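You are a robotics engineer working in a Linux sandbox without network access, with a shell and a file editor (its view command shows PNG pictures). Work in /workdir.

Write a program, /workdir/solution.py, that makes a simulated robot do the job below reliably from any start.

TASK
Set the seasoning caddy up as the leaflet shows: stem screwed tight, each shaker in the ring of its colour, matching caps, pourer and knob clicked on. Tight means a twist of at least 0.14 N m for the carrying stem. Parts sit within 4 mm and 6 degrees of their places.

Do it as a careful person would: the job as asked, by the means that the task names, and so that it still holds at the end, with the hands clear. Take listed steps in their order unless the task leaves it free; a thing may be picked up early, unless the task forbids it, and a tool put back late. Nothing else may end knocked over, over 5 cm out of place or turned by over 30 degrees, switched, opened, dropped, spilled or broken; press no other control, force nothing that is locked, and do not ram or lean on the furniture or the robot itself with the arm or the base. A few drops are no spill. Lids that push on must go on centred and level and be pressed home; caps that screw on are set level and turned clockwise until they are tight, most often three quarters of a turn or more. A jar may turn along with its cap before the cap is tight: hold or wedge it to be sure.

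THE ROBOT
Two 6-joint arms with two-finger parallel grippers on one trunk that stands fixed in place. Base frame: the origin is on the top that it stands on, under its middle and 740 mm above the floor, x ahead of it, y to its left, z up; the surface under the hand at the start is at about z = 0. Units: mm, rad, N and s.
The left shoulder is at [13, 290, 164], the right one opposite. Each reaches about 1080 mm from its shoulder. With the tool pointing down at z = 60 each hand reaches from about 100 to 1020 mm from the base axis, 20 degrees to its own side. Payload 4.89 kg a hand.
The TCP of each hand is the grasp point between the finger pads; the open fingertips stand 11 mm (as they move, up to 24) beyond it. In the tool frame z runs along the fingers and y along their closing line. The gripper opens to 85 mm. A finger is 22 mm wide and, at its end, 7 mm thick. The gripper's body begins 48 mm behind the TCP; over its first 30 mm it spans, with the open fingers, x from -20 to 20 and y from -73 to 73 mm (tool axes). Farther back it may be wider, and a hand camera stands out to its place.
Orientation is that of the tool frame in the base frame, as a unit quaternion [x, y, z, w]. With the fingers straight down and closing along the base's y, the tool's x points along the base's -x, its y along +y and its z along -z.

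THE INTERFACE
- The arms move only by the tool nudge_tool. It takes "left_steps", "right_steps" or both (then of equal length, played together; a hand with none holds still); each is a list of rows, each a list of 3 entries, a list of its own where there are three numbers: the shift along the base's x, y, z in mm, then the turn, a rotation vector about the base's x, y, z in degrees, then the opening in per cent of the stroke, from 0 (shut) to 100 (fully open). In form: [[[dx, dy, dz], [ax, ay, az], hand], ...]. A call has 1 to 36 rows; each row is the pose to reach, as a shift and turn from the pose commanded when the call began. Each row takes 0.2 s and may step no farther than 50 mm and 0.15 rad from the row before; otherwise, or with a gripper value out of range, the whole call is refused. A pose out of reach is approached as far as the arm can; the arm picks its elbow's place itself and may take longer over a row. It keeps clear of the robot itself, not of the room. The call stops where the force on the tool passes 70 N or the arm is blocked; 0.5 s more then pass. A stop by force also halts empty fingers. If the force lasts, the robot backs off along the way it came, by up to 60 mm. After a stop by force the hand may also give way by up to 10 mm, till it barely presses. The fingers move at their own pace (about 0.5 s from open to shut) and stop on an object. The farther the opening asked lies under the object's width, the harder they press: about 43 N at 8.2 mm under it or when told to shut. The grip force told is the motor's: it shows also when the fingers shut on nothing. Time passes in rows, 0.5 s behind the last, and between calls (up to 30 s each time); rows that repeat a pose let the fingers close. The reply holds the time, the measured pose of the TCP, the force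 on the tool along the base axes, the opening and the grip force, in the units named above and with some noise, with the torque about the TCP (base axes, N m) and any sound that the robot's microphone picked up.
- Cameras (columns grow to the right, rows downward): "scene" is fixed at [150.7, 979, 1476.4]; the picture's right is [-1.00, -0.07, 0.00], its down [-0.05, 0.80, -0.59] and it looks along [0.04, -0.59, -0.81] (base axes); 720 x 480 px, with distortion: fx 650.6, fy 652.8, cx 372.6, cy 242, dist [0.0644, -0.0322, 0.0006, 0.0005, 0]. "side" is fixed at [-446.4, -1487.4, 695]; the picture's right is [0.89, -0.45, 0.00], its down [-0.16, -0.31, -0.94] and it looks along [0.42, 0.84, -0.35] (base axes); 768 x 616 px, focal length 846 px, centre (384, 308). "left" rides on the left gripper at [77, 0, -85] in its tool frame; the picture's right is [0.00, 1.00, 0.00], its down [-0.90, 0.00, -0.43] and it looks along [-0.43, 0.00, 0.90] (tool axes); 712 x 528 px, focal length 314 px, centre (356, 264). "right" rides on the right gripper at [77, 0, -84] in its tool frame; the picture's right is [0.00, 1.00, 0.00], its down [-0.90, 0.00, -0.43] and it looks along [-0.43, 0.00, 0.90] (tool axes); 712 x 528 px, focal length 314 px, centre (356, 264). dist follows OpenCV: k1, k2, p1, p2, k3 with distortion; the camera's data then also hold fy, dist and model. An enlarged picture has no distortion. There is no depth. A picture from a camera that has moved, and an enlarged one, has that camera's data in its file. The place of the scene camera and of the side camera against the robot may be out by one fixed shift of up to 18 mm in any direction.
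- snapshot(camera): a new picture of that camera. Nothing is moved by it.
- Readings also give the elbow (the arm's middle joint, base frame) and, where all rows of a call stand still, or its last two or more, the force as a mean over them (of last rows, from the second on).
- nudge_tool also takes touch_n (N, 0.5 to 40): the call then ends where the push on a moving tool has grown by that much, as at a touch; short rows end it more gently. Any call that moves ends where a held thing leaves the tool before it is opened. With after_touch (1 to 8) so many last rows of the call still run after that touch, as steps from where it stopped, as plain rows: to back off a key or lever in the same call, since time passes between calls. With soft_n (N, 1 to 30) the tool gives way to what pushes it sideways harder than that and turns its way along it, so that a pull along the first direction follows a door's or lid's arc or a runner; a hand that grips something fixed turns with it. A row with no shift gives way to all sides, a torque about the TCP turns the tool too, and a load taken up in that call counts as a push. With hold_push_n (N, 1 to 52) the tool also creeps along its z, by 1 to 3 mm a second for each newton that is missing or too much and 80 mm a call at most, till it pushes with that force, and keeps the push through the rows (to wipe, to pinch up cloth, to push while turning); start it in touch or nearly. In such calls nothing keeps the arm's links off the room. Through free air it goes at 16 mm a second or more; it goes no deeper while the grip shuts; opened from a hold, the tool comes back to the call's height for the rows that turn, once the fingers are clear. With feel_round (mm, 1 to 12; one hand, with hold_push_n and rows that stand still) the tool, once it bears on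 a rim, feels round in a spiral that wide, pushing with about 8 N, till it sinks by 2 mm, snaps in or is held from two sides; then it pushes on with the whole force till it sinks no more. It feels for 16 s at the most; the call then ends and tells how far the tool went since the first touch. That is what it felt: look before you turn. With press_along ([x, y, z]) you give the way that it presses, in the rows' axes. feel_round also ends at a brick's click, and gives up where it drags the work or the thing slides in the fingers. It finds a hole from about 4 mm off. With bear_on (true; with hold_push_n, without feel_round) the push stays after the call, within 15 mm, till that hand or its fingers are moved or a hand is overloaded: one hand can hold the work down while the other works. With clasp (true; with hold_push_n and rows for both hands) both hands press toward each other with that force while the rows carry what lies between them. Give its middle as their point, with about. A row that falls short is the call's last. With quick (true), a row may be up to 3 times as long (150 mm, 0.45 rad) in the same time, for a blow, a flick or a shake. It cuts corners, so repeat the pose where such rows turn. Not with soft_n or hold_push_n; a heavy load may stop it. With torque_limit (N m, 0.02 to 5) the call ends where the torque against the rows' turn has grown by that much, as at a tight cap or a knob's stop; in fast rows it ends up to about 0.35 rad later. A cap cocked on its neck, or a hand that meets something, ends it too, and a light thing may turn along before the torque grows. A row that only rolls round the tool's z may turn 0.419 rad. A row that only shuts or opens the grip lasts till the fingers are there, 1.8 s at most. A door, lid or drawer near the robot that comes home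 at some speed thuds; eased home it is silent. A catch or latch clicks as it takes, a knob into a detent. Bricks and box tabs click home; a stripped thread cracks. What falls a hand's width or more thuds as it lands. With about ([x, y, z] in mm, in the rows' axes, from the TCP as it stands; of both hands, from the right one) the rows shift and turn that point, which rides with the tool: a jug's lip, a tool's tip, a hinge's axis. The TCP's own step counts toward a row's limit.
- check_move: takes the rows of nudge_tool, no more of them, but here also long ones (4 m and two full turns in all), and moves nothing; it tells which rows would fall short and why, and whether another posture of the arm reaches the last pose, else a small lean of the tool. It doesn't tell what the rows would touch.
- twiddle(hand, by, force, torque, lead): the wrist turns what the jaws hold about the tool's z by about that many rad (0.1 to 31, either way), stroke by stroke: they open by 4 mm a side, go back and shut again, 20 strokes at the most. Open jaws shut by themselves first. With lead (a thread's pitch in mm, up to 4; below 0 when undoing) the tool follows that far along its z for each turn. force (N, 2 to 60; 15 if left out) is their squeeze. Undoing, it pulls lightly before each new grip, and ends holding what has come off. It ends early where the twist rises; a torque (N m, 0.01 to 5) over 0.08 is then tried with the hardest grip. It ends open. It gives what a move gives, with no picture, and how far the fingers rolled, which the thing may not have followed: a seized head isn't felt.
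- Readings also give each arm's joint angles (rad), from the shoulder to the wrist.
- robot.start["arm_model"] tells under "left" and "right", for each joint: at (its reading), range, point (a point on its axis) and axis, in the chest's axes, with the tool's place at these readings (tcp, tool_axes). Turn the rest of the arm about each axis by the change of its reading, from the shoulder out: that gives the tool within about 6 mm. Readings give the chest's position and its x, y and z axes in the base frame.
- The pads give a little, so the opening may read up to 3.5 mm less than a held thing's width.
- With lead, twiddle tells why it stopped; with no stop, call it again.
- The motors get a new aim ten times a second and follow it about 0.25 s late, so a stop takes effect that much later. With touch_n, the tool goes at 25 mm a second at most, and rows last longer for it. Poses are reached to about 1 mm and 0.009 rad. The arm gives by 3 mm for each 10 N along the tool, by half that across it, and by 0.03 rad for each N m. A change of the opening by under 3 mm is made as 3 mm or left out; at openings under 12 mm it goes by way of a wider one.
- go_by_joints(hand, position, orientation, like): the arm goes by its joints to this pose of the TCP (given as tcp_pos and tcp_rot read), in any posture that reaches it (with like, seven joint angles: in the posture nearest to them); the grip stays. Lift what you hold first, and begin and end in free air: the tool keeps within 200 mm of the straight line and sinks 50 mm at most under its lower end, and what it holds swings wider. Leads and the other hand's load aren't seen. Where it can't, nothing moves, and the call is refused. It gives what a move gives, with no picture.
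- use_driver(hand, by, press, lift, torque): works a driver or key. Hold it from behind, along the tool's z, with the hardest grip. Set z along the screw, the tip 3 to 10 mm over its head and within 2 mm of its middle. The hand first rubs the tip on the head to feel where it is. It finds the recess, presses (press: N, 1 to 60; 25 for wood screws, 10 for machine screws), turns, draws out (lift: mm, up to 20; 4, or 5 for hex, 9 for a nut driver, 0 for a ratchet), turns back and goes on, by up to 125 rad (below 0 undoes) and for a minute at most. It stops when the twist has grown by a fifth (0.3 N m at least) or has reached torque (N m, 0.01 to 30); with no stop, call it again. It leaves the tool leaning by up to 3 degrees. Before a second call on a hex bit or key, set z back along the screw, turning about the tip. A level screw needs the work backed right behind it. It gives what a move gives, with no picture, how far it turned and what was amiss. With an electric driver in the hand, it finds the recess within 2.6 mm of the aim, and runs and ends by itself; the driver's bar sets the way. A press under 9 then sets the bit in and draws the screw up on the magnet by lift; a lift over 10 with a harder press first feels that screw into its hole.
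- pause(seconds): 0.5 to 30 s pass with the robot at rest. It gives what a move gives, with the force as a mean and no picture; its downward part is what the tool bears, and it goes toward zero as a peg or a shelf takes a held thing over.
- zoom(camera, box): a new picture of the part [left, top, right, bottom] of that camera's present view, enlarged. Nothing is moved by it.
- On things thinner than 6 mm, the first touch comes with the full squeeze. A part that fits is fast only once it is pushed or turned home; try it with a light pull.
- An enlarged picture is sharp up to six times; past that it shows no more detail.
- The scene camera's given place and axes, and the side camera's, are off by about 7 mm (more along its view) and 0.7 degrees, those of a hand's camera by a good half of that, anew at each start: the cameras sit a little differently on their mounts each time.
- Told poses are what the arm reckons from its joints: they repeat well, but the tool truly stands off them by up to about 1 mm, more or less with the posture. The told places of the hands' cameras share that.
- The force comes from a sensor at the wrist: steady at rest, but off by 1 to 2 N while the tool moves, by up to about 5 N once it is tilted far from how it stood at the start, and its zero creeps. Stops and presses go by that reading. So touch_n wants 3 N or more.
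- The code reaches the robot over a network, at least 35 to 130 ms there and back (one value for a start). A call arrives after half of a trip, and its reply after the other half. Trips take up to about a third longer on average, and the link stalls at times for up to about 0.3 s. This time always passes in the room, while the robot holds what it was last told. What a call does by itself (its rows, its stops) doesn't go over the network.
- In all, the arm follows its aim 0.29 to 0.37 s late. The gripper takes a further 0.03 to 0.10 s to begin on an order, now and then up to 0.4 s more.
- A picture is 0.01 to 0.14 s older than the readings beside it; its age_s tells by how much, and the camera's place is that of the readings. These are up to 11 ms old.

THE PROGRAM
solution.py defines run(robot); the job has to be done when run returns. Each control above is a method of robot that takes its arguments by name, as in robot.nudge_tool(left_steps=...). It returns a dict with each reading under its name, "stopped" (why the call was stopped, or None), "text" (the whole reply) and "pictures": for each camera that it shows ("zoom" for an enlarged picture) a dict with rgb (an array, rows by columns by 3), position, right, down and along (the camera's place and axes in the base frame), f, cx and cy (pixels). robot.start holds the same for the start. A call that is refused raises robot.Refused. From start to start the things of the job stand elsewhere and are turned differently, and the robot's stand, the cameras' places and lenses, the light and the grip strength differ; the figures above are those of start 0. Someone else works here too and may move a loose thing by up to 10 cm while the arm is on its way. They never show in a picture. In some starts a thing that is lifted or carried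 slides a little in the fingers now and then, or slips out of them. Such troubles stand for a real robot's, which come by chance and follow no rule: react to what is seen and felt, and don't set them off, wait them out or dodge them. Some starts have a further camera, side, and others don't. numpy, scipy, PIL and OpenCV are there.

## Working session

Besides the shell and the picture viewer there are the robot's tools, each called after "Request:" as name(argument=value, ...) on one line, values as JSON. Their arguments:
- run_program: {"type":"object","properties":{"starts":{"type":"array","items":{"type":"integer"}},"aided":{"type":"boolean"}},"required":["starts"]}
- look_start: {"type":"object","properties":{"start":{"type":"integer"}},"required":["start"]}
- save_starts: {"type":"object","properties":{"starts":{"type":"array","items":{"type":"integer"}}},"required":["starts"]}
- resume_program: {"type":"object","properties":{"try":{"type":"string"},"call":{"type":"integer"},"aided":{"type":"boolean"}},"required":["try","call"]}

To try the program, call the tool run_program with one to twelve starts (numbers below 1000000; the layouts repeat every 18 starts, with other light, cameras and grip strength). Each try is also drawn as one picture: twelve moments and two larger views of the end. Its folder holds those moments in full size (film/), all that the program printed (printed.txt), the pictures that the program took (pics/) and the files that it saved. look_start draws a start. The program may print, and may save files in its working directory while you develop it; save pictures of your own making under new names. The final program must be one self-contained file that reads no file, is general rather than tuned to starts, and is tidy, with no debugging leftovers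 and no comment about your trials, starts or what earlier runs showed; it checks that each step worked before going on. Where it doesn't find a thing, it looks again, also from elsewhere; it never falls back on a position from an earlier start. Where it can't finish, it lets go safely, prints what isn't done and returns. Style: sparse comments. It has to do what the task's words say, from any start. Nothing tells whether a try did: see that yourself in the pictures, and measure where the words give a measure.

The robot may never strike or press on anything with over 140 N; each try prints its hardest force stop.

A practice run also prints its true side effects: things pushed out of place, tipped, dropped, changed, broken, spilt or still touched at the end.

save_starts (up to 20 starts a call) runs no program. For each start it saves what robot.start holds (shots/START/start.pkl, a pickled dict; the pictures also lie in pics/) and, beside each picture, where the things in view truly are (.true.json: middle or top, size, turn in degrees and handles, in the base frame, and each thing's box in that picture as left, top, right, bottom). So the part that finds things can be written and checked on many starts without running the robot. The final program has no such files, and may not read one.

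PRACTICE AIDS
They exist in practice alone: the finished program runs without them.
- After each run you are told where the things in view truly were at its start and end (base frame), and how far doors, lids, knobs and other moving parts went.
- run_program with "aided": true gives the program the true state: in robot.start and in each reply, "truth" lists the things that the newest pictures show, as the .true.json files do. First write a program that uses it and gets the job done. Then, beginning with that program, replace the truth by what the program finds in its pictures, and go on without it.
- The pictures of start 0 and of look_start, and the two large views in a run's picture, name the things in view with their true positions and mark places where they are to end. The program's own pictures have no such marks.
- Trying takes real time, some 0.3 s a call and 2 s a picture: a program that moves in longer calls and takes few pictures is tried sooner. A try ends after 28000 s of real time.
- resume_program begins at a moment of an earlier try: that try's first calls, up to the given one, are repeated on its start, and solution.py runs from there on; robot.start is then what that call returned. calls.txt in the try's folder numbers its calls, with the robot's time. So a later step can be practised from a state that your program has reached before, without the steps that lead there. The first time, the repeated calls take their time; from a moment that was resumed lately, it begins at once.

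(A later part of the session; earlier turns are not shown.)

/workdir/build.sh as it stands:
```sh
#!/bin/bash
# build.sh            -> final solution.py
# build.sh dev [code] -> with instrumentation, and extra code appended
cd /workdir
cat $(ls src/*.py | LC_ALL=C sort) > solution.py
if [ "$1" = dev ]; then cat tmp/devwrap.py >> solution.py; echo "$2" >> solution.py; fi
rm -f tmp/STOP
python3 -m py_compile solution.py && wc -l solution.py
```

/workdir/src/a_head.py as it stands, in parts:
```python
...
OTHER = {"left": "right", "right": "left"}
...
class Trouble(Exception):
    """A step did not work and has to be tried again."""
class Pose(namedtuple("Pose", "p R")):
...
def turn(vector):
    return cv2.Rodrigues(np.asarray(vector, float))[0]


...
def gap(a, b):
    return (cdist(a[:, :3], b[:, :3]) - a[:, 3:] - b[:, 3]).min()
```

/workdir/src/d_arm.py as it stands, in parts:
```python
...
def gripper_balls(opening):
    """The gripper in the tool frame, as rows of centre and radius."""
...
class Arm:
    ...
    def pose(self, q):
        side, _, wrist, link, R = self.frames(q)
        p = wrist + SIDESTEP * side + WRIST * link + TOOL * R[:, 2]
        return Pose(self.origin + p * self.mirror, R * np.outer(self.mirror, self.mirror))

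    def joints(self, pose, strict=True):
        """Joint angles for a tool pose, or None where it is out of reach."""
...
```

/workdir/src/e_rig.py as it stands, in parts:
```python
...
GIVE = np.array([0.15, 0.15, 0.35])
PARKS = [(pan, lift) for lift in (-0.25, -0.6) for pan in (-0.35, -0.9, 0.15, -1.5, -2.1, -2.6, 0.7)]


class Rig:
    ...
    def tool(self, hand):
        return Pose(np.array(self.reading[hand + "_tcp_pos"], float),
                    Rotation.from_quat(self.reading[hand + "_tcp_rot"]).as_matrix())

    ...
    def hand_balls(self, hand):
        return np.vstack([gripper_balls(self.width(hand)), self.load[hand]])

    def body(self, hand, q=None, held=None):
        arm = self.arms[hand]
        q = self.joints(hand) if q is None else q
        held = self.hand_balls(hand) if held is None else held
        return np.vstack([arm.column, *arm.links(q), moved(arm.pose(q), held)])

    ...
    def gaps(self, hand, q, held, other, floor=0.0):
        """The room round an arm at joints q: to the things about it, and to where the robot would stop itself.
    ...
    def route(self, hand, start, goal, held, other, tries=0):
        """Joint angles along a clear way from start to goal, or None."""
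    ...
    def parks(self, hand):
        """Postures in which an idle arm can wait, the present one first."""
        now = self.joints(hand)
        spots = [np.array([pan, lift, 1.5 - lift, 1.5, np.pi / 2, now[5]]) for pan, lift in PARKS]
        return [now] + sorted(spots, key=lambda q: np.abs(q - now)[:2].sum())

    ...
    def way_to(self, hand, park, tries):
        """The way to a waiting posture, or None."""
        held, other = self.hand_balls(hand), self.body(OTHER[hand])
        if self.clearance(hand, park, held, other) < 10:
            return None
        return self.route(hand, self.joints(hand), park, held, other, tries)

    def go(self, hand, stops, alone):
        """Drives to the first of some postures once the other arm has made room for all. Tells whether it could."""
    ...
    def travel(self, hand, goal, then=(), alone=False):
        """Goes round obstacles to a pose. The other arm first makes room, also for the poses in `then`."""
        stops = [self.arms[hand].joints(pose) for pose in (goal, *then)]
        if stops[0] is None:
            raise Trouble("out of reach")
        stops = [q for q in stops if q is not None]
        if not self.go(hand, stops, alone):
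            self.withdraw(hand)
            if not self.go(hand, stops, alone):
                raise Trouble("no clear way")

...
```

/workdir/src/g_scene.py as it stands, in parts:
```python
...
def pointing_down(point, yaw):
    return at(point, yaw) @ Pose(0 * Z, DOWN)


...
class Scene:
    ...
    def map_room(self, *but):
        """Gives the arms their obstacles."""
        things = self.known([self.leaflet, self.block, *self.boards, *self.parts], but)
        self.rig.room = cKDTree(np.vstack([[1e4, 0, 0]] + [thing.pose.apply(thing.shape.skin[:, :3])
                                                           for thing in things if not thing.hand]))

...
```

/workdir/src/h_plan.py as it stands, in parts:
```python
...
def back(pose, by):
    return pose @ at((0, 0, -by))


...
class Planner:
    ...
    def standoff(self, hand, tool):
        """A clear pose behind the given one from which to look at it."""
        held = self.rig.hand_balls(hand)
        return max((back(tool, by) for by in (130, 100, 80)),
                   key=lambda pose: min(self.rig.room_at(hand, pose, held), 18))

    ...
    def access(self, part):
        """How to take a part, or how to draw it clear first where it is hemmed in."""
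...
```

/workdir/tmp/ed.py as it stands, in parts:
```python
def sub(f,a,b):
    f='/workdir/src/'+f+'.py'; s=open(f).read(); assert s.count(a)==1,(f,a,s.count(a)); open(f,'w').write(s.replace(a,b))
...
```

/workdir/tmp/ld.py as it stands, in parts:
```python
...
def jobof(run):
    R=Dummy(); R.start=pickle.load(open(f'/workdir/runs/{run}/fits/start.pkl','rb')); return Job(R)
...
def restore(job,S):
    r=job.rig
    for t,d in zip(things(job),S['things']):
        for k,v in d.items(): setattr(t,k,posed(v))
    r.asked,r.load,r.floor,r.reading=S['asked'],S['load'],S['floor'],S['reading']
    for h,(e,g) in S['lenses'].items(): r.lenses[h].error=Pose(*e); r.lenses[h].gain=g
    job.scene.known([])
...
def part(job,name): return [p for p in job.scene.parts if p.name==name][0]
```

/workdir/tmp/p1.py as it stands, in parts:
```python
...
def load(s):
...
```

```bash
cd /workdir && cat src/g_scene* ; cat tmp/ld.py; cat tmp/lg.sh tmp/tr.sh
```

```text
# ---------------------------------------------------------------- keeping track of the table

SURE, LIKELY, FAINT = 0.45, 0.33, 0.2
STATIONS = [(380, 260, 0), (330, 170, 90), (260, 150, 175), (400, 400, -90)]
FAR_STATIONS = [(470, 480, -150), (300, 560, -60), (220, 60, 20), (500, 330, 130), (400, 60, -120)]
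TILES = (0, 30, 356, 294), (356, 30, 712, 294)


def pointing_down(point, yaw):
    return at(point, yaw) @ Pose(0 * Z, DOWN)


def levelled(pose):
    """The same pose of a round thing, with its x axis level."""
    x = unit(np.cross(pose.axis, Z)) if abs(pose.axis[2]) < 0.998 else unit(X - pose.axis * pose.axis[0])
    return Pose(pose.p, np.array([x, np.cross(pose.axis, x), pose.axis]).T)


class Scene:
    """Where the things are, as far as the pictures have told."""

    def __init__(self, rig):
        self.rig = rig
        self.leaflet = Thing("leaflet", LEAFLET, (60,), grid((620, 620), (-160, 160), step=160), (-115, -65))
        self.block = Thing("block", BLOCK)
        self.boards = [Thing("board", shape, (0,), grid((330, 330), sorted((200 * side, 440 * side)), step=120),
                             (-135, -45)) for shape, side in ((BOARD, 1), (PEG_BOARD, -1))]
        self.parts = caddy_parts(self.block)

    def known(self, things, but=()):
        for part in self.parts:
            if part.hand:
                part.pose = self.rig.tool(part.hand) @ part.in_hand
            elif part.seated:
                part.pose = self.block.pose @ part.seat
        return [thing for thing in things if thing.pose is not None and thing not in but]

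    def ground(self, places):
        heights = np.zeros(len(places))
        for thing in self.known([self.block, *self.boards]):
            slab = thing.shape.solids[0]
            heights[slab.contains(thing.pose.inv().apply(np.c_[places, np.full(len(places), 4)]))] = slab.high[2]
        return heights

    def lay(self, thing, pose):
        """Takes a fit as a thing's pose; a loose part cannot lie in the ground."""
        depth = self.ground(pose.apply(thing.shape.middle)[None, :2])[0] - pose.apply(thing.shape.skin[:, :3])[:, 2].min()
        thing.pose = pose.shifted(depth * Z) if isinstance(thing, Part) and 0 < depth < 3 else pose

    def screens(self, *but):
        return np.vstack([NO_BALLS] + [moved(thing.pose, thing.shape.balls)
                                       for thing in self.known([self.leaflet, *self.parts], but) if not thing.lost])

    def map_room(self, *but):
        """Gives the arms their obstacles."""
        things = self.known([self.leaflet, self.block, *self.boards, *self.parts], but)
        self.rig.room = cKDTree(np.vstack([[1e4, 0, 0]] + [thing.pose.apply(thing.shape.skin[:, :3])
                                                           for thing in things if not thing.hand]))

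    def match(self, thing, views, coloured=True):
        on_block = thing is not self.block and not thing.hand and self.ground(thing.middle[None, :2])[0] == DECK
        return Match(thing.shape, views, self.screens(thing), DECK - 1 if on_block else -np.inf,
                     0.4 if coloured and not thing.hand else 1)

    def check(self, thing, views, needed=FAINT):
        """Follows a thing in some views, or marks it as lost. Gives the quality of the fit."""
        part = isinstance(thing, Part)
        turns = np.outer(range(-20, 21, 5) if part else (-2, 0, 2), Z * DEG)
        quality, pose = self.match(thing, views).track(thing.pose, (12, 12, 0), turns, RESTING if part else FLAT)
        thing.lost, thing.sought = quality < needed, False
        if quality > LIKELY:
            self.lay(thing, pose)
        return quality

    def examine(self, part, views):
        """Checks a part in close views, also for whether it rests in another way than was thought."""
        quality = self.check(part, views)
        if quality < SURE and part.tries and not part.seated:
            self.search(part, views, max(1.1 * quality, LIKELY))
        if part.shape.round and not part.seated:
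            match = self.match(part, views, coloured=False)
            flipped = match.around(part.pose @ Pose(part.shape.top * Z, DOWN), (6, 6, 0))
            quality, pose = match.best(flipped, RESTING, keep=1)
            if quality > max(match.support(part.pose), SURE):
                self.lay(part, pose)

    def sunk(self, part, views):
        """The best fit of a part that has fallen into its place or into a well of the block."""
        match = Match(part.shape, views, self.screens(part), DECK - 1)
        spots = [part.seat.shifted(4 * Z)]
        if part.shape.round and part.shape.top > 25:
            spots += [at((*well, FLOOR + 4)) for well in (*RINGS.values(), CRUET_WELL)]
        return match.best([match.around(self.block.pose @ spot, (3, 3, 6))[0] for spot in spots], FREE / 2, keep=4)

    def search(self, thing, views, least=LIKELY):
        """Looks all over the views for a thing; a less usual way to rest needs a better fit."""
        match, part = Match(thing.shape, views, self.screens(thing)), isinstance(thing, Part)
        batches = [slice(5), slice(5, 14)] if thing.sites is None else [thing.sites]
        best, handled = (least, None), part and thing.origin is not None

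        def rated(quality, pose, weight):
            places = thing.doubts if pose else ()
            doubts = sum(np.linalg.norm(pose.apply(thing.shape.middle) - place) < 15 for place in places)
            return quality * weight * 0.85 ** doubts, pose

        if handled:
            best = max(best, rated(*self.sunk(thing, views), 0.9), key=first)
        for tilts, weight in ((thing.tilts[:2], 1), (thing.tilts[2:], 0.85)):
            for sites, lean in itertools.product(batches, tilts):
                if best[1] is None or part and (best[0] < SURE or handled and sites is batches[0]):
                    trials = match.resting(lean * DEG, self.ground if part else bare_table, sites,
                                           np.radians(thing.yaws))
                    best = max(best, rated(*match.best(trials, FREE if part else FLAT), weight), key=first)
        if best[1]:
            thing.lost = False
            self.lay(thing, best[1])
            if handled:
                off = (self.block.pose @ thing.seat).inv() @ thing.pose
                thing.seated = np.hypot(*off.p[:2]) < 4 and abs(off.p[2]) < thing.entry and angle(off.axis, Z) < 8 * DEG
        return best[0]

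    def loose(self):
        """The parts that lie about, those first that are easiest to tell."""
        return sorted((part for part in self.parts if not part.seated and not part.hand),
                      key=lambda part: (part.shape.paint[0][0] == "metal" or part.shape is POURER,
                                        part.shape.size < 60, part.shape.paint[0][0] == "black"))

    def refresh(self, views, aimed=None):
        """Checks the block and the loose parts, and searches these views for those that have gone."""
        things = [thing for thing in (self.block, *self.loose()) if not thing.lost]
        for thing in things:
            if thing is aimed:
                self.check(thing, views, LIKELY)
            elif self.match(thing, views).shown(thing.pose) > (0.3 if thing is self.block else 0.75):
                self.check(thing, views, LIKELY if thing is self.block else FAINT)
        self.find([thing for thing in things if thing.lost], views, SURE)

    def find(self, things, views, least=LIKELY):
        for thing in things:
            for view in views:
                view.hide(self.screens(*self.parts) if thing is self.block else self.screens())
            self.search(thing, views, least)
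        self.map_room()

    def missing(self):
        return [thing for thing in (self.block, *self.loose()) if thing.lost]

    def scan(self, hand, station, offset=0 * Z):
        x, y, yaw = station
        side = 1 if hand == "left" else -1
        try:
            self.rig.travel(hand, pointing_down(offset + (x, side * y, 400), -side * yaw * DEG))
        except Trouble:
            return []
        return [self.rig.zoom(hand, tile, 520) for tile in TILES]

    def vantages(self, hand, point, height, count):
        """Clear tool poses over a point that look at it from well different sides."""
        held, found = self.rig.hand_balls(hand), []
        now = np.arctan2(*-self.rig.tool(hand).R[1::-1, 0])
        for yaw in now + np.radians([0, 170, -170, 90, -90, 130, -130, 45, -45]):
            pose = pointing_down([*point[:2], height], yaw) @ at((-20, 0, 0))
            if all(pose.R[:, 0] @ other.R[:, 0] < 0.3 for other in found) and self.rig.room_at(hand, pose, held) > 20:
                found.append(pose)
        return found[:count]

    def overlook(self, point, height, size):
        """Two views of a point from above, by the nearest hand that has room there."""
        rig, views = self.rig, []
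        for hand in sorted(HANDS, key=lambda hand: np.linalg.norm(rig.tool(hand).p - point)):
            for pose in () if views else self.vantages(hand, point, height, 2):
                rig.travel(hand, pose)
                views.append(rig.look(hand, point, size))
        return views

    def tune(self, hand, views):
        """Calibrates a hand's camera on the block, from high views and from close ones."""
        rig, lens = self.rig, self.rig.lenses[hand]
        views = [view for view in views if view.lens is lens
                 and view.sees(self.block.pose.apply(BLOCK.marks[:, :3])).mean() > 0.5]
        close = []
        for pose in self.vantages(hand, self.block.middle, 200, 3):
            rig.travel(hand, pose)
            close.append(rig.look(hand, self.block.middle, 260))
        pose, agreeing = calibrate(lens, close + views, self.block.pose)
        if sum(view in agreeing for view in close) < 2:
            lens.error = at()
            raise Trouble("the views of the block disagree")
        self.block.pose = pose

    def explore(self, offset):
        rig = self.rig
        views = [view for hand in HANDS for station in STATIONS for view in self.scan(hand, station, offset)]
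        for lens in rig.lenses.values():
            colours = np.vstack([view.image[::8, ::8].reshape(-1, 3) + 1.0 for view in views if view.lens is lens])
            lens.gain = 1 / np.median(colours / colours.mean(1, keepdims=True), 0).astype(np.float32)
        self.search(self.leaflet, views, 0.25)
        for view in views:
            view.hide(self.screens())
        self.block.lost = True
        self.search(self.block, views, 0.04)
        if self.block.lost:
            raise Trouble("the block is not in sight")
        self.map_room()
        for hand in HANDS[::-1]:
            self.tune(hand, views)
        for thing in (self.leaflet, *self.boards):
            self.search(thing, views, 0.25)
        self.find(self.missing(), views)
        rig.floor = CLOTH_TOP

    def seek(self, thing):
        """Looks from one station after another, the nearest first, until a thing is found."""
        last = self.block.middle if thing.pose is None else thing.middle
        stations = [(hand, station) for hand in HANDS for station in STATIONS + FAR_STATIONS]
        stations.sort(key=lambda s: np.hypot(s[1][0] - last[0], s[1][1] * (1 if s[0] == "left" else -1) - last[1])
                      + 150 * (s[1] in FAR_STATIONS))
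        self.rig.floor, views = UNSEEN_TOP, []
        offset = self.rig.rng.uniform(-25, 25, 3)
        for count, (hand, station) in enumerate(stations, 1):
            views += self.scan(hand, station, offset)
            if count in (2, 4, 8, 13, len(stations)):
                self.find(self.missing(), views, LIKELY if count > 2 else SURE)
                if not thing.lost:
                    break
        self.rig.floor = CLOTH_TOP
        thing.sought = True
        if thing.lost:
            raise Trouble(f"the {thing.name} is not in sight")


exec(open('/workdir/tmp/env.py').read())
import re,functools
def posed(v): return Pose(*v[1:]) if isinstance(v,tuple) and v and isinstance(v[0],str) else v
class Dummy: Refused=Exception
@functools.lru_cache(3)
def jobof(run):
    R=Dummy(); R.start=pickle.load(open(f'/workdir/runs/{run}/fits/start.pkl','rb')); return Job(R)
def things(job): sc=job.scene; return [sc.leaflet,sc.block,*sc.boards,*sc.parts]
def restore(job,S):
    r=job.rig
    for t,d in zip(things(job),S['things']):
        for k,v in d.items(): setattr(t,k,posed(v))
    r.asked,r.load,r.floor,r.reading=S['asked'],S['load'],S['floor'],S['reading']
    for h,(e,g) in S['lenses'].items(): r.lenses[h].error=Pose(*e); r.lenses[h].gain=g
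    job.scene.known([])
def zooms(run): return sorted(int(os.path.basename(f)[:4]) for f in glob.glob(f'/workdir/runs/{run}/fits/0*.pkl')+glob.glob(f'/workdir/runs/{run}/fits/1*.pkl'))
def picfile(run,n):
    D=pickle.load(open(f'/workdir/runs/{run}/fits/{n:04d}.pkl','rb'))
    f=sorted(glob.glob(f'/workdir/runs/{run}/pics/*zoom.png'),key=lambda f:int(os.path.basename(f).split('_')[0]))[zooms(run).index(n)]
    return D,f
def viewat(run,n):
    job=jobof(run); D,f=picfile(run,n); restore(job,D['state']); T=Pose(*D['told'])
    pic=dict(rgb=np.array(Image.open(f).convert('RGB')),position=T.p,right=T.R[:,0],down=T.R[:,1],along=T.R[:,2],f=D['f'],cx=D['centre'][0]+.5,cy=D['centre'][1]+.5)
    return job,View(pic,job.rig.lenses[D['hand']],D['blind'].astype(float),D['depth'])
def part(job,name): return [p for p in job.scene.parts if p.name==name][0]
#!/bin/bash
# lg.sh run from to : log lines between sim times
awk -v a=$2 -v b=$3 '{t=substr($0,2,6)+0; if(t>=a&&t<=b) print}' /workdir/runs/$1/log.txt | sed -E 's/ cpu[0-9]+//; s/ +/ /g; s/the force on the tool changed.*/TOUCH/; s/; the commanded.*//; s/\((left|right) hand\)//' | uniq | cut -c1-${4:-170}
#!/bin/bash
# tr.sh 013 : trouble summary of a batch
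for d in /workdir/runs/$1_start*; do echo "== $(basename $d): $(tail -1 $d/log.txt | cut -c1-160)"; grep TROUBLE $d/log.txt | sed -E 's/^\[ *([0-9]+)\.[0-9] #([0-9]+) cpu[0-9]+\] *TROUBLE in /\1 /; s/the (left|right) arm/arm/' | cut -c1-110 | awk '{t=$1; $1=""; if($0==p){c=c","t}else{if(p!="")print "   "c p; c=t; p=$0}} END{if(p!="")print "   "c p}'; done
```

```bash
cd /workdir && tmp/lg.sh 016_start59 400 470 | head -60; ls runs/016_start59/fits | grep state | tr '\n' ' '; cat tmp/devwrap.py
```

```text
[ 401.2 #171] ~ yellow shaker q0.64 d[ 0.1 -0.1 -0. ] 0.1deg
[ 401.2 #171] ~ yellow shaker q0.64 d[ 0. -0. -0.] 0.0deg
[ 401.2 #171] aim yellow shaker goal [237.8 91.8 75.8] seat [-0.2 -0. 0.4] in_hand [ 0.3 0.2 63.4] ax[ 1 0 -100]
[ 407.2 #174] . l {'touch_n': 4} pos[238.2, 91.5, 76.1] F[0.3, 0.5, 0.1] w43.5 row 14 : TOUCH
[ 407.2 #174] insert yellow shaker short 0.3 side [ 0.4 -0.3]
[ 410.5 #177] ~ yellow shaker q0.58 d[-0.5 0.6 0.3] 0.3deg
[ 410.5 #177] sighting yellow shaker q0.58 True views1
[ 410.5 #177] pick blue shaker
[ 410.5 #177] access blue shaker left w44 op68 tilt1 lean0
[ 414.9 #180] ~ blue shaker q0.63 d[-0.1 0. 0.2] 0.9deg
[ 417.0 #182] ~ blue shaker q0.62 d[ 0. -0.1 -0.4] 0.3deg
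[ 417.0 #182] ~ blue shaker q0.66 d[ 0. 0. -0.] 0.0deg
[ 423.2 #186] . l {'touch_n': 6} pos[190.4, 203.6, 72.4] F[0.6, 0.4, 0.0] w68.5 
[ 427.1 #188] place blue shaker
[ 432.4 #191] ~ blue shaker q0.59 d[ 0.1 0.3 -1.2] 0.2deg
[ 432.4 #191] ~ blue shaker q0.59 d[ 0. 0. -0.] 0.0deg
[ 432.4 #191] aim blue shaker goal [238.1 23.9 76.8] seat [-0.1 0.1 0.5] in_hand [ 0.1 0.4 64.4] ax[ 0 0 -100]
[ 434.6 #193] ~ blue shaker q0.66 d[-0.3 -0.3 -0.2] 0.2deg
[ 434.6 #193] ~ blue shaker q0.66 d[-0. -0. 0.] 0.0deg
[ 434.6 #193] aim blue shaker goal [238.1 23.9 76.8] seat [-0.3 -0.2 0.3] in_hand [ 0.5 -0. 64.5] ax[ -1 0 -100]
[ 439.8 #195] . l {'touch_n': 4} pos[238.0, 23.3, 76.9] F[0.2, 0.1, 0.7] w44.0 row 14 : TOUCH
[ 439.8 #195] insert blue shaker short 0.1 side [-0.1 -0.6]
[ 443.1 #198] ~ blue shaker q0.56 d[-0.5 -0.6 0.2] 0.9deg
[ 443.1 #198] sighting blue shaker q0.56 True views1
[ 443.1 #198] pick red cap
[ 443.1 #198] access red cap left w44 op68 tilt1 lean0
[ 447.2 #200] TROUBLE in travel left : no clear way
[ 447.2 #200] recover 
[ 447.2 #200] pick red cap
[ 447.2 #200] access red cap left w44 op68 tilt1 lean0
[ 449.1 #201] TROUBLE in travel left : no clear way
[ 449.1 #201] recover 
[ 449.1 #201] pick red cap
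[ 449.1 #201] access red cap left w44 op68 tilt1 lean0
[ 450.8 #202] TROUBLE in travel left : no clear way
[ 450.8 #202] recover 
[ 450.8 #202] pick red cap
[ 450.8 #202] access red cap left w44 op68 tilt1 lean0
[ 452.8 #203] TROUBLE in travel left : no clear way
[ 452.8 #203] recover 
[ 452.8 #203] pick red cap
[ 452.8 #203] access red cap left w44 op68 tilt1 lean0
[ 454.6 #204] TROUBLE in travel left : no clear way
[ 454.6 #204] recover 
[ 454.6 #204] pick red cap
[ 454.6 #204] access red cap left w44 op68 tilt1 lean0
[ 456.4 #205] TROUBLE in travel left : no clear way
[ 456.4 #205] recover 
[ 456.4 #205] pick red cap
[ 456.4 #205] access red cap left w44 op68 tilt1 lean0
[ 458.2 #206] TROUBLE in travel left : no clear way
[ 458.2 #206] recover 
[ 458.2 #206] pick red cap
[ 458.2 #206] access red cap left w44 op68 tilt1 lean0
[ 459.9 #207] TROUBLE in travel left : no clear way
[ 459.9 #207] recover 
[ 459.9 #207] pick red cap
[ 459.9 #207] access red cap left w44 op68 tilt1 lean0
[ 461.6 #208] TROUBLE in travel left : no clear way
[ 461.6 #208] recover 
state_104.pkl state_116.pkl state_127.pkl state_143.pkl state_155.pkl state_166.pkl state_177.pkl state_188.pkl state_198.pkl state_200.pkl state_201.pkl state_202.pkl state_203.pkl state_204.pkl state_205.pkl state_206.pkl state_207.pkl state_43.pkl state_54.pkl state_69.pkl state_79.pkl state_93.pkl 

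# ======== development instrumentation ========
import pickle,time,traceback,os,json
np.set_printoptions(precision=1,suppress=True,linewidth=200)
LOG=open('log.txt','w',buffering=1)
DEV=dict(calls=0,t=0,n=0,job=None,depth=0)
def say(*a): print(f"[{DEV['t']:6.1f} #{DEV['calls']} cpu{time.process_time():.0f}]"+' '*DEV['depth'],*a,file=LOG)
def ps(P): return 'None' if P is None else f"{P.p} ax{np.round(P.axis*100).astype(int)}"
class Proxy:
    def __init__(s,r): s.r=r; s.start=r.start; s.Refused=r.Refused
    def __getattr__(s,n):
        def f(**k):
            try: r=getattr(s.r,n)(**k)
            except s.Refused as e: say('REFUSED',n,str(e)[:200]); raise
            DEV['calls']+=1; DEV['t']=r.get('time',DEV['t'])
            if n!='zoom':
                h=k.get('hand') or ('left' if 'left_steps' in k else 'right')
                o={a:b for a,b in k.items() if 'steps' not in a and a not in('press_along','hand')}
                x={a:b for a,b in r.items() if not a.startswith(('time','left','right','chest','text','stopped','pictures','truth')) and 'hardest' not in str(b)}
                if o or r.get('stopped') or x: say(f"  . {h[0]} {o} pos{r[h+'_tcp_pos']} F{r[h+'_force']} w{r[h+'_width']}",str(r['stopped'] or '').replace('stopped in ','')[:95],*x.values())
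            return r
        return f
def wrap(cls,name,show=None,enter=False):
    f=getattr(cls,name)
    def g(self,*a,**k):
        nm=' '.join(x.name if isinstance(x,Thing) else x for x in a if isinstance(x,(Thing,str)))
        if enter: say(name,nm); DEV['depth']+=1
        try: r=f(self,*a,**k)
        except Trouble as e:
            if not hasattr(e,'told'): e.told=1; say('TROUBLE in',name,nm,':',e)
            raise
        finally: DEV['depth']-=enter
        if show:
            m=show(self,r,*a,**k)
            if m: say(name,nm,m)
        return r
    setattr(cls,name,g)
for n in ('pick','hand_over','place','press','set_down','recover','advance','draw_clear','review'):
    if hasattr(Job,n): wrap(Job,n,enter=n!='advance')
for n in ('explore','seek'): wrap(Scene,n,enter=True)
wrap(Scene,'tune',lambda s,r,h,v: f"err {s.rig.lenses[h].error.p} {turn_vector(s.rig.lenses[h].error.R)/DEG} block {ps(s.block.pose)}")
wrap(Scene,'search',lambda s,r,t,*a,**k: f"q{r:.2f} "+('LOST' if t.lost else f"{t.middle} ax{np.round(t.pose.axis*100).astype(int)}"))
wrap(Rig,'lean',lambda s,r,h,p: f"{p} -> z{s.tool(h).p[2]} F{s.force(h)}")
wrap(Job,'sighting',lambda s,r,p,v: f"q{r[0]:.2f} {r[1]} views{len(v)}")
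wrap(Planner,'access',lambda s,r,p: 'none' if not r else f"{r[0]} w{r[1].width} op{r[2]} tilt{tilt(p.pose@r[1].pose):.0f} lean{angle(r[1].pose.axis,-Z)/DEG:.0f}")
wrap(Job,'insert',lambda s,r,p,g: f"short {r:.1f} side {(s.rig.tool(p.hand).p-g.p)[:2]}")
def baseq(s,p,v):
    if p.base is s.scene.block: return ''
    m=s.scene.match(p.base,[v]); P=m.refine(p.base.pose,(2,1.5,1,.7),SEATED*[.3,.3,.1,1,1,1]); return f" baseq{m.quality(P):.2f} shown{m.shown(P):.2f}"
wrap(Job,'aim',lambda s,r,p,v: f"goal {r.p} seat {(r@p.in_hand).p-s.seat(p).p} in_hand {ps(p.in_hand)}"+baseq(s,p,v))
wrap(Rig,'travel')
os.makedirs('fits',exist_ok=True)
def overlay(view,shape,pose,screens,floor,tag):
    im=view.image.copy()
    for _,P,_ in Match(shape,[view],screens,floor).outlines(pose):
        for u in view.pixels(P): cv2.circle(im,(int(u[0]*4),int(u[1]*4)),5,(255,0,255),-1,cv2.LINE_AA,2)
    cv2.putText(im,tag,(3,20),0,.7,(0,0,0),4); cv2.putText(im,tag,(3,20),0,.7,(255,255,0),2)
    DEV['n']+=1; cv2.imwrite(f"fits/{DEV['calls']:04d}_{DEV['n']:03d}_{tag.split(' q')[0].replace(' ','_')}.jpg",im[...,::-1],[1,80])
_track=Match.track
def track(self,pose,*a,**k):
    q,fit=_track(self,pose,*a,**k); sc=DEV['job'].scene
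    th=[t for t in (sc.block,*sc.parts) if t.shape is self.shape][0]
    d=fit.apply(self.shape.middle)-pose.apply(self.shape.middle); da=angle(fit.axis,pose.axis)/DEG
    if th is DEV.get('part') or q<.4 or np.linalg.norm(d)>2.5:
        say(f"  ~ {th.name} q{q:.2f} d{d} {da:.1f}deg"); overlay(self.views[0],self.shape,fit,self.screens,self.floor,f"{th.name} q{q:.2f}")
    return q,fit
Match.track=track
_zoom=Rig.zoom
def zoom(self,*a,**k):
    v=_zoom(self,*a,**k)
    pickle.dump(dict(told=tuple(v.told),f=v.f,centre=v.centre,depth=v.depth,blind=v.blind.astype('f4'),hand=a[0],tool=tuple(self.tool(a[0])),error=tuple(v.lens.error),gain=v.lens.gain,state=state(DEV['job'])),open(f"fits/{DEV['calls']:04d}.pkl",'wb'))
    return v
Rig.zoom=zoom
KEYS=('pose','lost','seated','hand','doubts','in_hand','origin','done','tries','misses','sought')
def plain(v): return ('P',*v) if isinstance(v,Pose) else v
def posed(v): return Pose(*v[1:]) if isinstance(v,tuple) and v and isinstance(v[0],str) else v
def things(job): sc=job.scene; return [sc.leaflet,sc.block,*sc.boards,*sc.parts]
def state(job):
    r=job.rig
    return dict(things=[{k:plain(getattr(t,k)) for k in KEYS if hasattr(t,k)} for t in things(job)],asked=dict(r.asked),load=dict(r.load),floor=r.floor,
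                lenses={h:(tuple(l.error),l.gain) for h,l in r.lenses.items()},reading={k:v for k,v in r.reading.items() if k not in('pictures','text','arm_model')},calls=DEV['calls'])
def restore(job,S):
    r=job.rig
    for t,d in zip(things(job),S['things']):
        for k,v in d.items(): setattr(t,k,posed(v))
    r.asked,r.load,r.floor=S['asked'],S['load'],S['floor']
    for h,(e,g) in S['lenses'].items(): r.lenses[h].error=Pose(*e); r.lenses[h].gain=g
    job.scene.map_room()
_advance=Job.advance
def advance(self,part):
    DEV['part']=part
    if os.path.exists('/workdir/tmp/STOP') or DEV['t']>LIMIT_T or part.tries>LIMIT_TRIES: raise KeyboardInterrupt
    pickle.dump(state(self),open(f"fits/state_{DEV['calls']}.pkl",'wb'))
    return _advance(self,part)
Job.advance=advance
def run(robot):
    robot=Proxy(robot)
    try:
        if not robot.start.get('pictures',{}).get('left') or RESUME:
            src,n=RESUME; now=robot.start
            robot.start=pickle.load(open(f'/workdir/runs/{src}/fits/start.pkl','rb'))
            pickle.dump(robot.start,open('fits/start.pkl','wb'))
            DEV['job']=job=Job(robot); job.rig.reading=now; DEV['calls']=n
            restore(job,pickle.load(open(f'/workdir/runs/{src}/fits/state_{n}.pkl','rb')))
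            job.survey=lambda: True
        else:
            S=dict(robot.start); S['pictures']={h:{k:(v*0 if k=='rgb' else v) for k,v in S['pictures'][h].items()} for h in HANDS}
            pickle.dump(S,open('fits/start.pkl','wb'))
            DEV['job']=job=Job(robot)
        HOOK(job)
        job.run()
        say('END not done:',[p.name for p in job.scene.parts if not p.done],'tries',{p.name:p.tries for p in job.scene.parts if p.tries})
    except KeyboardInterrupt: say('STOPPED')
    except Exception: say('CRASH',traceback.format_exc())
RESUME=None; LIMIT_T=1150; LIMIT_TRIES=6
def HOOK(job): pass
```

```bash
cd /workdir && cat > tmp/w1.py <<'E'
exec(open('/workdir/tmp/ld.py').read())
import sys,time
run,n,name=sys.argv[1],int(sys.argv[2]),sys.argv[3]
job=jobof(run); restore(job,pickle.load(open(f'/workdir/runs/{run}/fits/state_{n}.pkl','rb')))
rig,sc,pl=job.rig,job.scene,job.planner
p=part(job,name); sc.map_room(p); a=pl.access(p); sc.map_room()
hand,hold,op=a; planned=p.pose@hold.pose
print(hand,op,planned.p,planned.axis,'q now',np.round(rig.joints('left'),2),np.round(rig.joints('right'),2), rig.tool('left').p, rig.tool('right').p)
goal=pl.standoff(hand,planned)
stops=[rig.arms[hand].joints(x) for x in (goal,planned,back(planned,45))]
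print([np.round(q,2) for q in stops])
idle=OTHER[hand]; held=rig.hand_balls(hand)
needs=[min(rig.gaps(hand,q,held,rig.arms[idle].column)[1],20) for q in stops]; print('needs',needs)
for rank,park in enumerate(rig.parks(idle)):
    other=rig.body(idle,park)
    rooms=[rig.gaps(hand,q,held,other)[1] for q in stops]
    cl=rig.gaps(idle,park,rig.hand_balls(idle),rig.body(hand))
    w=rig.way_to(idle,park,0) if rank else []
    r=rig.route(hand,rig.joints(hand),stops[0],held,other,0)
    print(rank,np.round(park,2),np.round(rooms,1),cl,w is not None, r is not None)
E
python3 tmp/w1.py 016_start59 198 "red cap"; python3 tmp/w1.py 016_start59 201 "red cap" | head -3
```

```text
left 68 [ 220.01 -402.84   33.45] [-0.01 -0.01 -1.  ] q now [ 0.83 -0.05  2.18  2.13  1.57  0.58] [ 0.7  -0.6   2.1   1.5   1.57  0.26] [238.   23.7 142.1] [ 165.7 -156.1  300.3]
[array([1.21, 0.9 , 0.74, 1.64, 1.56, 0.43]), array([1.21, 0.98, 0.91, 1.9 , 1.56, 0.43]), array([1.21, 0.94, 0.87, 1.82, 1.56, 0.43])]
needs [20, np.float64(19.619949207813825), 20]
0 [ 0.7  -0.6   2.1   1.5   1.57  0.26] [-50.5  18.9 -30.9] [ 96.1  192.75] True False
1 [ 0.7  -0.6   2.1   1.5   1.57  0.26] [-51.7  17.5 -32.4] [ 96.1  191.75] True False
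2 [ 0.7  -0.25  1.75  1.5   1.57  0.26] [-112.3  -96.8 -105.2] [ 96.1  -76.01] False False
3 [ 0.15 -0.6   2.1   1.5   1.57  0.26] [-192.4 -145.1 -154.6] [ 96.1  211.43] True False
4 [ 0.15 -0.25  1.75  1.5   1.57  0.26] [-56.7  19.6  16.1] [ 96.1  211.43] True False
5 [-0.35 -0.6   2.1   1.5   1.57  0.26] [-74.5 -74.  -87.1] [ 96.1  211.17] True False
6 [-0.35 -0.25  1.75  1.5   1.57  0.26] [-24.4 -82.8 -87.1] [ 96.1  211.43] True True
7 [-0.9  -0.6   2.1   1.5   1.57  0.26] [-121.7 -189.4 -230.8] [ 96.1  193.65] True True
8 [-0.9  -0.25  1.75  1.5   1.57  0.26] [-194.3 -212.7 -230.8] [ 96.1  211.43] True True
9 [-1.5  -0.6   2.1   1.5   1.57  0.26] [-207.  -283.3 -272.4] [ 96.1  211.43] True False
10 [-1.5  -0.25  1.75  1.5   1.57  0.26] [-253.9 -283.3 -255.6] [ 96.1  211.43] True True
11 [-2.1  -0.6   2.1   1.5   1.57  0.26] [-260.6 -238.  -265.4] [ 96.1  211.43] True False
12 [-2.1  -0.25  1.75  1.5   1.57  0.26] [-197.5 -125.5 -148. ] [ 96.1  211.43] True True
13 [-2.6  -0.6   2.1   1.5   1.57  0.26] [-104.2  -65.9  -93. ] [ 96.1  211.43] True False
14 [-2.6  -0.25  1.75  1.5   1.57  0.26] [-24.8  11.6 -20.1] [ 96.1  211.43] True True
left 68 [ 220.01 -402.84   33.45] [-0.01 -0.01 -1.  ] q now [ 0.7  -0.25  1.75  1.5   1.57  0.58] [ 0.7  -0.6   2.1   1.5   1.57  0.26] [269.5  68.4 361.4] [ 165.7 -156.1  300.3]
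[array([ 1.21,  0.9 ,  0.74,  1.64,  1.56, -1.67]), array([ 1.21,  0.98,  0.91,  1.9 ,  1.56, -1.67]), array([ 1.21,  0.94,  0.87,  1.82,  1.56, -1.67])]
needs [20, 20, 20]
```

```bash
cd /workdir && cat > tmp/w2.py <<'E'
exec(open('/workdir/tmp/ld.py').read())
run='016_start59'
job=jobof(run); restore(job,pickle.load(open(f'/workdir/runs/{run}/fits/state_198.pkl','rb')))
rig=job.rig
print(np.round(rig.arms['right'].limits,2))
rng=np.random.default_rng(0)
held=gripper_balls(68)
cands=[np.array([pan,lift,pitch-lift,1.5 if k else pitch,np.pi/2,0]) for pan in np.arange(-3.0,1.3,0.3) for lift in (0,-0.25,-0.6,-0.9) for pitch,k in ((1.5,1),(1.0,0),(0.6,0),(0.6,1))]
lim=rig.arms['right'].limits
cands=[q for q in cands if np.all((q>=lim[:,0])&(q<=lim[:,1])) and rig.gaps('right',q,gripper_balls(85),rig.arms['left'].column,135).min()>15]
print(len(cands))
bodies=[rig.body('right',q,gripper_balls(85)) for q in cands]
old=[rig.body('right',np.array([pan, lift, 1.5 - lift, 1.5, np.pi / 2,0]),gripper_balls(85)) for pan,lift in PARKS]
M=[];O=[];P=[]
while len(M)<150:
    p=rng.uniform((130,-600,30),(330,-200,50)); T=pointing_down(p,rng.uniform(-3.1,3.1)); T=Pose(T.p,turn(rng.normal(0,.15,3))@T.R)
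    qs=[rig.arms['left'].joints(back(T,b)) for b in (0,45,110)]
    if any(q is None for q in qs) or min(rig.gaps('left',q,held,rig.arms['right'].column)[1] for q in qs)<5: continue
    B=np.vstack([rig.body('left',q,held) for q in qs])
    M.append([gap(B,b) for b in bodies]); O.append(max(gap(B,b) for b in old)); P.append(p)
M=np.array(M);O=np.array(O)
print('old ok',(O>28).mean(),'any',(M.max(1)>28).mean())
left=np.ones(len(M),bool)
for i in np.argsort(-(M>28).mean(0))[:15]: print(np.round(cands[i],2),(M[:,i]>28).mean().round(2),rig.arms['right'].pose(cands[i]).p, np.round(rig.arms['right'].pose(cands[i]).axis,1))
print()
for _ in range(5):
    i=np.argmax(((M>28)&left[:,None]).sum(0)); left&=~(M[:,i]>28); print(np.round(cands[i],2),left.mean())
E
python3 tmp/w2.py
```

```text
[[-2.93  2.93]
 [-1.62  1.91]
 [ 0.07  2.82]
 [-1.11  4.72]
 [ 0.3   2.84]
 [-3.01  3.01]]
212
old ok 0.9733333333333334 any 0.9933333333333333
[ 1.2  -0.9   1.5   0.6   1.57  0.  ] 0.99 [ -69.09 -382.43  509.82] [ 0.  0. -1.]
[1.2  0.   0.6  1.5  1.57 0.  ] 0.99 [106.53  69.27 840.53] [ 0.3  0.7 -0.6]
[ 1.2  -0.25  0.85  0.6   1.57  0.  ] 0.99 [  13.45 -170.14  657.42] [ 0.  0. -1.]
[ 1.2  -0.6   1.2   0.6   1.57  0.  ] 0.99 [ -35.41 -295.81  596.4 ] [ 0.  0. -1.]
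[ 1.2  -0.6   1.2   1.5   1.57  0.  ] 0.99 [  19.57 -154.39  766.3 ] [ 0.3  0.7 -0.6]
[ 1.2  -0.25  0.85  1.5   1.57  0.  ] 0.99 [ 68.43 -28.73 827.32] [ 0.3  0.7 -0.6]
[ 1.2  -0.25  1.25  1.    1.57  0.  ] 0.99 [ 52.77 -69.   545.69] [ 0.  0. -1.]
[1.2  0.   0.6  0.6  1.57 0.  ] 0.99 [ 51.55 -72.14 670.63] [ 0.  0. -1.]
[ 1.2  -0.9   1.5   1.5   1.57  0.  ] 0.99 [ -14.11 -241.02  679.72] [ 0.3  0.7 -0.6]
[-2.7   0.    1.5   1.5   1.57  0.  ] 0.99 [-326.65 -751.2   374.83] [ 0.  0. -1.]
[-2.7   0.    0.6   0.6   1.57  0.  ] 0.99 [-173.25 -678.68  670.63] [ 0.  0. -1.]
[-2.7   0.    1.    1.    1.57  0.  ] 0.99 [-271.35 -725.06  558.9 ] [ 0.  0. -1.]
[ 1.2  -0.9   1.9   1.    1.57  0.  ] 0.99 [ -29.77 -281.29  398.08] [ 0.  0. -1.]
[ 1.2  -0.6   1.6   1.    1.57  0.  ] 0.99 [   3.91 -194.67  484.67] [ 0.  0. -1.]
[-2.7   0.    0.6   1.5   1.57  0.  ] 0.99 [-310.42 -743.52  840.53] [-0.7 -0.3 -0.6]

[1.2  0.   0.6  0.6  1.57 0.  ] 0.006666666666666667
[-2.7   0.    1.5   1.5   1.57  0.  ] 0.006666666666666667
[-2.7   0.    1.5   1.5   1.57  0.  ] 0.006666666666666667
[-2.7   0.    1.5   1.5   1.57  0.  ] 0.006666666666666667
[-2.7   0.    1.5   1.5   1.57  0.  ] 0.006666666666666667
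```

View /workdir/start0/pics/000_side.png

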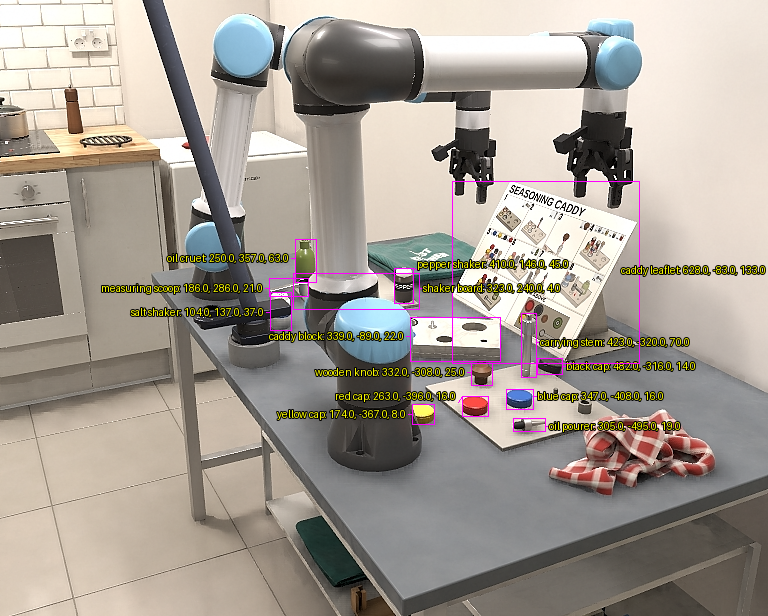

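```bash
cd /workdir && cat tmp/ed.py && python3 - <<'E'
exec(open('/workdir/tmp/ed.py').read())
sub('src/e_rig.py','''PARKS = [(pan, lift) for lift in (-0.25, -0.6) for pan in (-0.35, -0.9, 0.15, -1.5, -2.1, -2.6, 0.7)]
''','''PARKS = [(pan, lift, 1.5) for lift in (-0.25, -0.6) for pan in (-0.35, -0.9, 0.15, -1.5, -2.1, -2.6, 0.7)]
PARKS += [(0.7, -0.6, 0.8), (1.05, -0.6, 0.9), (-2.75, 0, 1.5)]
''')
sub('src/e_rig.py','''np.array([pan, lift, 1.5 - lift, 1.5, np.pi / 2, now[5]]) for pan, lift in PARKS]''','''np.array([pan, lift, pitch - lift, pitch, np.pi / 2, now[5]]) for pan, lift, pitch in PARKS]''')
sub('src/e_rig.py','''            if not self.go(hand, stops, alone):
                raise Trouble("no clear way")''','''            if not self.go(hand, stops, alone):
                self.barred[hand] += [goal, *then]
                raise Trouble("no clear way")''')
E
./build.sh dev; cat tmp/env.py | head -12; python3 tmp/w1.py 016_start59 198 "red cap"|cut -c1-120; tmp/lg.sh 016_start57 615 700 | grep -v '~' | head -50
```

```text
def sub(f,a,b):
    f='/workdir/src/'+f+'.py'; s=open(f).read(); assert s.count(a)==1,(f,a,s.count(a)); open(f,'w').write(s.replace(a,b))
def cut(f,a,b,new):
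    f='/workdir/src/'+f+'.py'; s=open(f).read(); i=s.index(a); j=s.index(b,i) if b else len(s); open(f,'w').write(s[:i]+new+s[j:])
1996 solution.py
import pickle,sys,glob,time,os
os.environ.setdefault('OMP_NUM_THREADS','1'); os.environ.setdefault('OPENBLAS_NUM_THREADS','1')
sys.path.insert(0,'/workdir/tmp')
for _f in sorted(glob.glob('/workdir/src/*.py')): exec(compile(open(_f).read(),_f,'exec'))
from truth import truth
from PIL import Image
np.set_printoptions(precision=2,suppress=True,linewidth=170)
def survey(s):
    D=pickle.load(open(glob.glob(f'/workdir/runs/0[01][06]_start{s}/shots.pkl')[0],'rb'))
    class R: start=D['start']
    rig=Rig(R)
    views=[View(v['picture'],rig.lenses[v['hand']],v['blind'],520) for v in D['views']]
left 68 [ 220.01 -402.84   33.45] [-0.01 -0.01 -1.  ] q now [ 0.83 -0.05  2.18  2.13  1.57  0.58] [ 0.7  -0.6   2.1   1.
[array([1.21, 0.9 , 0.74, 1.64, 1.56, 0.43]), array([1.21, 0.98, 0.91, 1.9 , 1.56, 0.43]), array([1.21, 0.94, 0.87, 1.82
needs [20, np.float64(19.619949207813825), 20]
0 [ 0.7  -0.6   2.1   1.5   1.57  0.26] [-50.5  18.9 -30.9] [ 96.1  192.75] True False
1 [ 0.7  -0.6   2.1   1.5   1.57  0.26] [-51.7  17.5 -32.4] [ 96.1  191.75] True False
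2 [ 0.7  -0.25  1.75  1.5   1.57  0.26] [-112.3  -96.8 -105.2] [ 96.1  -76.01] False False
3 [ 0.15 -0.6   2.1   1.5   1.57  0.26] [-192.4 -145.1 -154.6] [ 96.1  211.43] True False
4 [ 0.15 -0.25  1.75  1.5   1.57  0.26] [-56.7  19.6  16.1] [ 96.1  211.43] True False
5 [-0.35 -0.6   2.1   1.5   1.57  0.26] [-74.5 -74.  -87.1] [ 96.1  211.17] True False
6 [-0.35 -0.25  1.75  1.5   1.57  0.26] [-24.4 -82.8 -87.1] [ 96.1  211.43] True True
7 [-0.9  -0.6   2.1   1.5   1.57  0.26] [-121.7 -189.4 -230.8] [ 96.1  193.65] True True
8 [-0.9  -0.25  1.75  1.5   1.57  0.26] [-194.3 -212.7 -230.8] [ 96.1  211.43] True True
9 [-1.5  -0.6   2.1   1.5   1.57  0.26] [-207.  -283.3 -272.4] [ 96.1  211.43] True False
10 [-1.5  -0.25  1.75  1.5   1.57  0.26] [-253.9 -283.3 -255.6] [ 96.1  211.43] True True
11 [-2.1  -0.6   2.1   1.5   1.57  0.26] [-260.6 -238.  -265.4] [ 96.1  211.43] True False
12 [-2.1  -0.25  1.75  1.5   1.57  0.26] [-197.5 -125.5 -148. ] [ 96.1  211.43] True True
13 [-2.6  -0.6   2.1   1.5   1.57  0.26] [-104.2  -65.9  -93. ] [ 96.1  211.43] True False
14 [-2.6  -0.25  1.75  1.5   1.57  0.26] [-24.8  11.6 -20.1] [ 96.1  211.43] True True
[ 618.9 #287] . r {'touch_n': 4} pos[366.9, 121.3, 116.7] F[-0.5, 0.5, 1.2] w14.1 row 14 : TOUCH
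[ 620.2 #288] lean right [ -0. -0. -12.] -> z116.5 F[-1. -0.4 9.1]
[ 621.5 #289] lean right [ -0. -0. -12.] -> z116.6 F[-2.8 -2.1 18.2]
[ 622.7 #290] . r {} pos[367.7, 121.5, 115.4] F[-3.5, -2.6, 25.2] w14.4 snap
[ 622.7 #290] lean right [ -0. -0. -12.] -> z115.4 F[-3.5 -2.6 25.2]
[ 624.0 #291] lean right [-3. -3.1 24. ] -> z115.6 F[0.8 0.6 7.8]
[ 626.1 #293] sighting black cap q0.60 True views1
[ 626.1 #293] pick yellow cap
[ 626.1 #293] access yellow cap left w44 op68 tilt1 lean0
[ 629.0 #295] TROUBLE in travel left : no clear way
[ 629.0 #295] recover 
[ 629.0 #295] pick yellow cap
[ 629.0 #295] access yellow cap left w44 op68 tilt1 lean0
[ 630.5 #296] TROUBLE in travel left : no clear way
[ 630.5 #296] recover 
[ 630.5 #296] pick yellow cap
[ 630.5 #296] access yellow cap left w44 op68 tilt1 lean0
[ 632.0 #297] TROUBLE in travel left : no clear way
[ 632.0 #297] recover 
[ 632.0 #297] pick yellow cap
[ 632.0 #297] access yellow cap left w44 op68 tilt1 lean0
[ 633.5 #298] TROUBLE in travel left : no clear way
[ 633.5 #298] recover 
[ 633.5 #298] pick yellow cap
[ 633.5 #298] access yellow cap left w44 op68 tilt1 lean0
[ 635.0 #299] TROUBLE in travel left : no clear way
[ 635.0 #299] recover 
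[ 635.0 #299] pick yellow cap
[ 635.0 #299] access yellow cap left w44 op68 tilt1 lean0
[ 636.6 #300] TROUBLE in travel left : no clear way
[ 636.6 #300] recover 
[ 636.6 #300] pick yellow cap
[ 636.6 #300] access yellow cap left w44 op68 tilt1 lean0
[ 638.1 #301] TROUBLE in travel left : no clear way
[ 638.1 #301] recover 
[ 638.1 #301] pick yellow cap
[ 638.1 #301] access yellow cap left w44 op68 tilt15 lean15
[ 662.3 #311] . l {'touch_n': 6} pos[206.2, -378.5, 28.1] F[0.0, -0.4, -0.3] w68.4 
[ 666.1 #313] place yellow cap
[ 672.9 #315] aim yellow cap goal [304.5 191.1 102.6] seat [ 0. -0.3 0.5] in_hand [ 2.3 0.2 27.7] ax[-26 0 -97] baseq0.49 shown0.86
[ 675.2 #317] aim yellow cap goal [304.3 191. 102.5] seat [ 0.1 -0.3 0.4] in_hand [ 2.8 0.2 27.5] ax[-27 0 -96] baseq0.22 shown0.68
[ 681.5 #321] . l {'touch_n': 4} pos[304.3, 191.2, 104.3] F[-1.1, -0.9, 0.6] w44.5 row 10 : TOUCH
[ 682.9 #322] lean left [ -0. -0. -12.] -> z104.0 F[-0.7 -0.7 10.9]
[ 684.2 #323] lean left [ -0. -0. -10.7] -> z103.8 F[-2.8 -0.3 20. ]
[ 685.5 #324] lean left [-1.7 0.6 19.4] -> z104.2 F[-0.2 -0.5 3.2]
[ 685.5 #324] insert yellow cap short 1.7 side [-0. 0.2]
[ 686.9 #325] . l {} pos[304.4, 191.5, 103.0] F[-0.7, -0.7, -0.3] w56.0 snap
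[ 689.0 #327] sighting yellow cap q0.73 True views1
[ 689.0 #327] press yellow cap
[ 698.8 #333] . l {'touch_n': 4} pos[299.0, 189.7, 117.5] F[-0.3, 0.7, 0.4] w14.4 row 14 : TOUCHTraceback (most recent call last):
  File "<stdin>", line 2, in <module>
  File "<string>", line 2, in sub
FileNotFoundError: [Errno 2] No such file or directory: '/workdir/src/src/e_rig.py.py'
```

```bash
cd /workdir && python3 - <<'E'
exec(open('/workdir/tmp/ed.py').read())
sub('e_rig','''PARKS = [(pan, lift) for lift in (-0.25, -0.6) for pan in (-0.35, -0.9, 0.15, -1.5, -2.1, -2.6, 0.7)]
''','''PARKS = [(pan, lift, 1.5) for lift in (-0.25, -0.6) for pan in (-0.35, -0.9, 0.15, -1.5, -2.1, -2.6, 0.7)]
PARKS += [(0.7, -0.6, 0.8), (1.05, -0.6, 0.9), (-2.75, 0, 1.5)]
''')
sub('e_rig','''np.array([pan, lift, 1.5 - lift, 1.5, np.pi / 2, now[5]]) for pan, lift in PARKS]''','''np.array([pan, lift, pitch - lift, pitch, np.pi / 2, now[5]]) for pan, lift, pitch in PARKS]''')
sub('e_rig','''            if not self.go(hand, stops, alone):
                raise Trouble("no clear way")''','''            if not self.go(hand, stops, alone):
                self.barred[hand] += [goal, *then]
                raise Trouble("no clear way")''')
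E
python3 tmp/w1.py 016_start59 198 "red cap"|cut -c1-120 | grep -v '\[ *-[0-9]*\.[0-9]* .* .*\] \[' ;  python3 tmp/w1.py 016_start57 293 "yellow cap"|cut -c1-120| grep -v '\[ *-[0-9]*\.[0-9]* .* .*\] \['
```

```text
[array([1.21, 0.9 , 0.74, 1.64, 1.56, 0.43]), array([1.21, 0.98, 0.91, 1.9 , 1.56, 0.43]), array([1.21, 0.94, 0.87, 1.82
needs [20, np.float64(19.619949207813825), 20]
2 [ 0.7  -0.6   1.4   0.8   1.57  0.26] [45.7 19.6 34.6] [ 96.1  211.43] True True
3 [ 1.05 -0.6   1.5   0.9   1.57  0.26] [45.7 19.6 34.6] [ 96.1  211.43] True True
[array([ 1.23,  0.81,  0.91,  1.73,  1.57, -1.13]), array([ 1.23,  0.91,  1.06,  1.99,  1.57, -1.13]), array([ 1.23,  0.
needs [20, np.float64(12.458514634870248), np.float64(16.827891505274977)]
3 [ 0.7  -0.6   1.4   0.8   1.57  0.06] [58.9 12.5 16.8] [ 95.9  211.43] True True
4 [ 1.05 -0.6   1.5   0.9   1.57  0.06] [58.9 12.5 16.8] [ 95.9  211.43] True True
```

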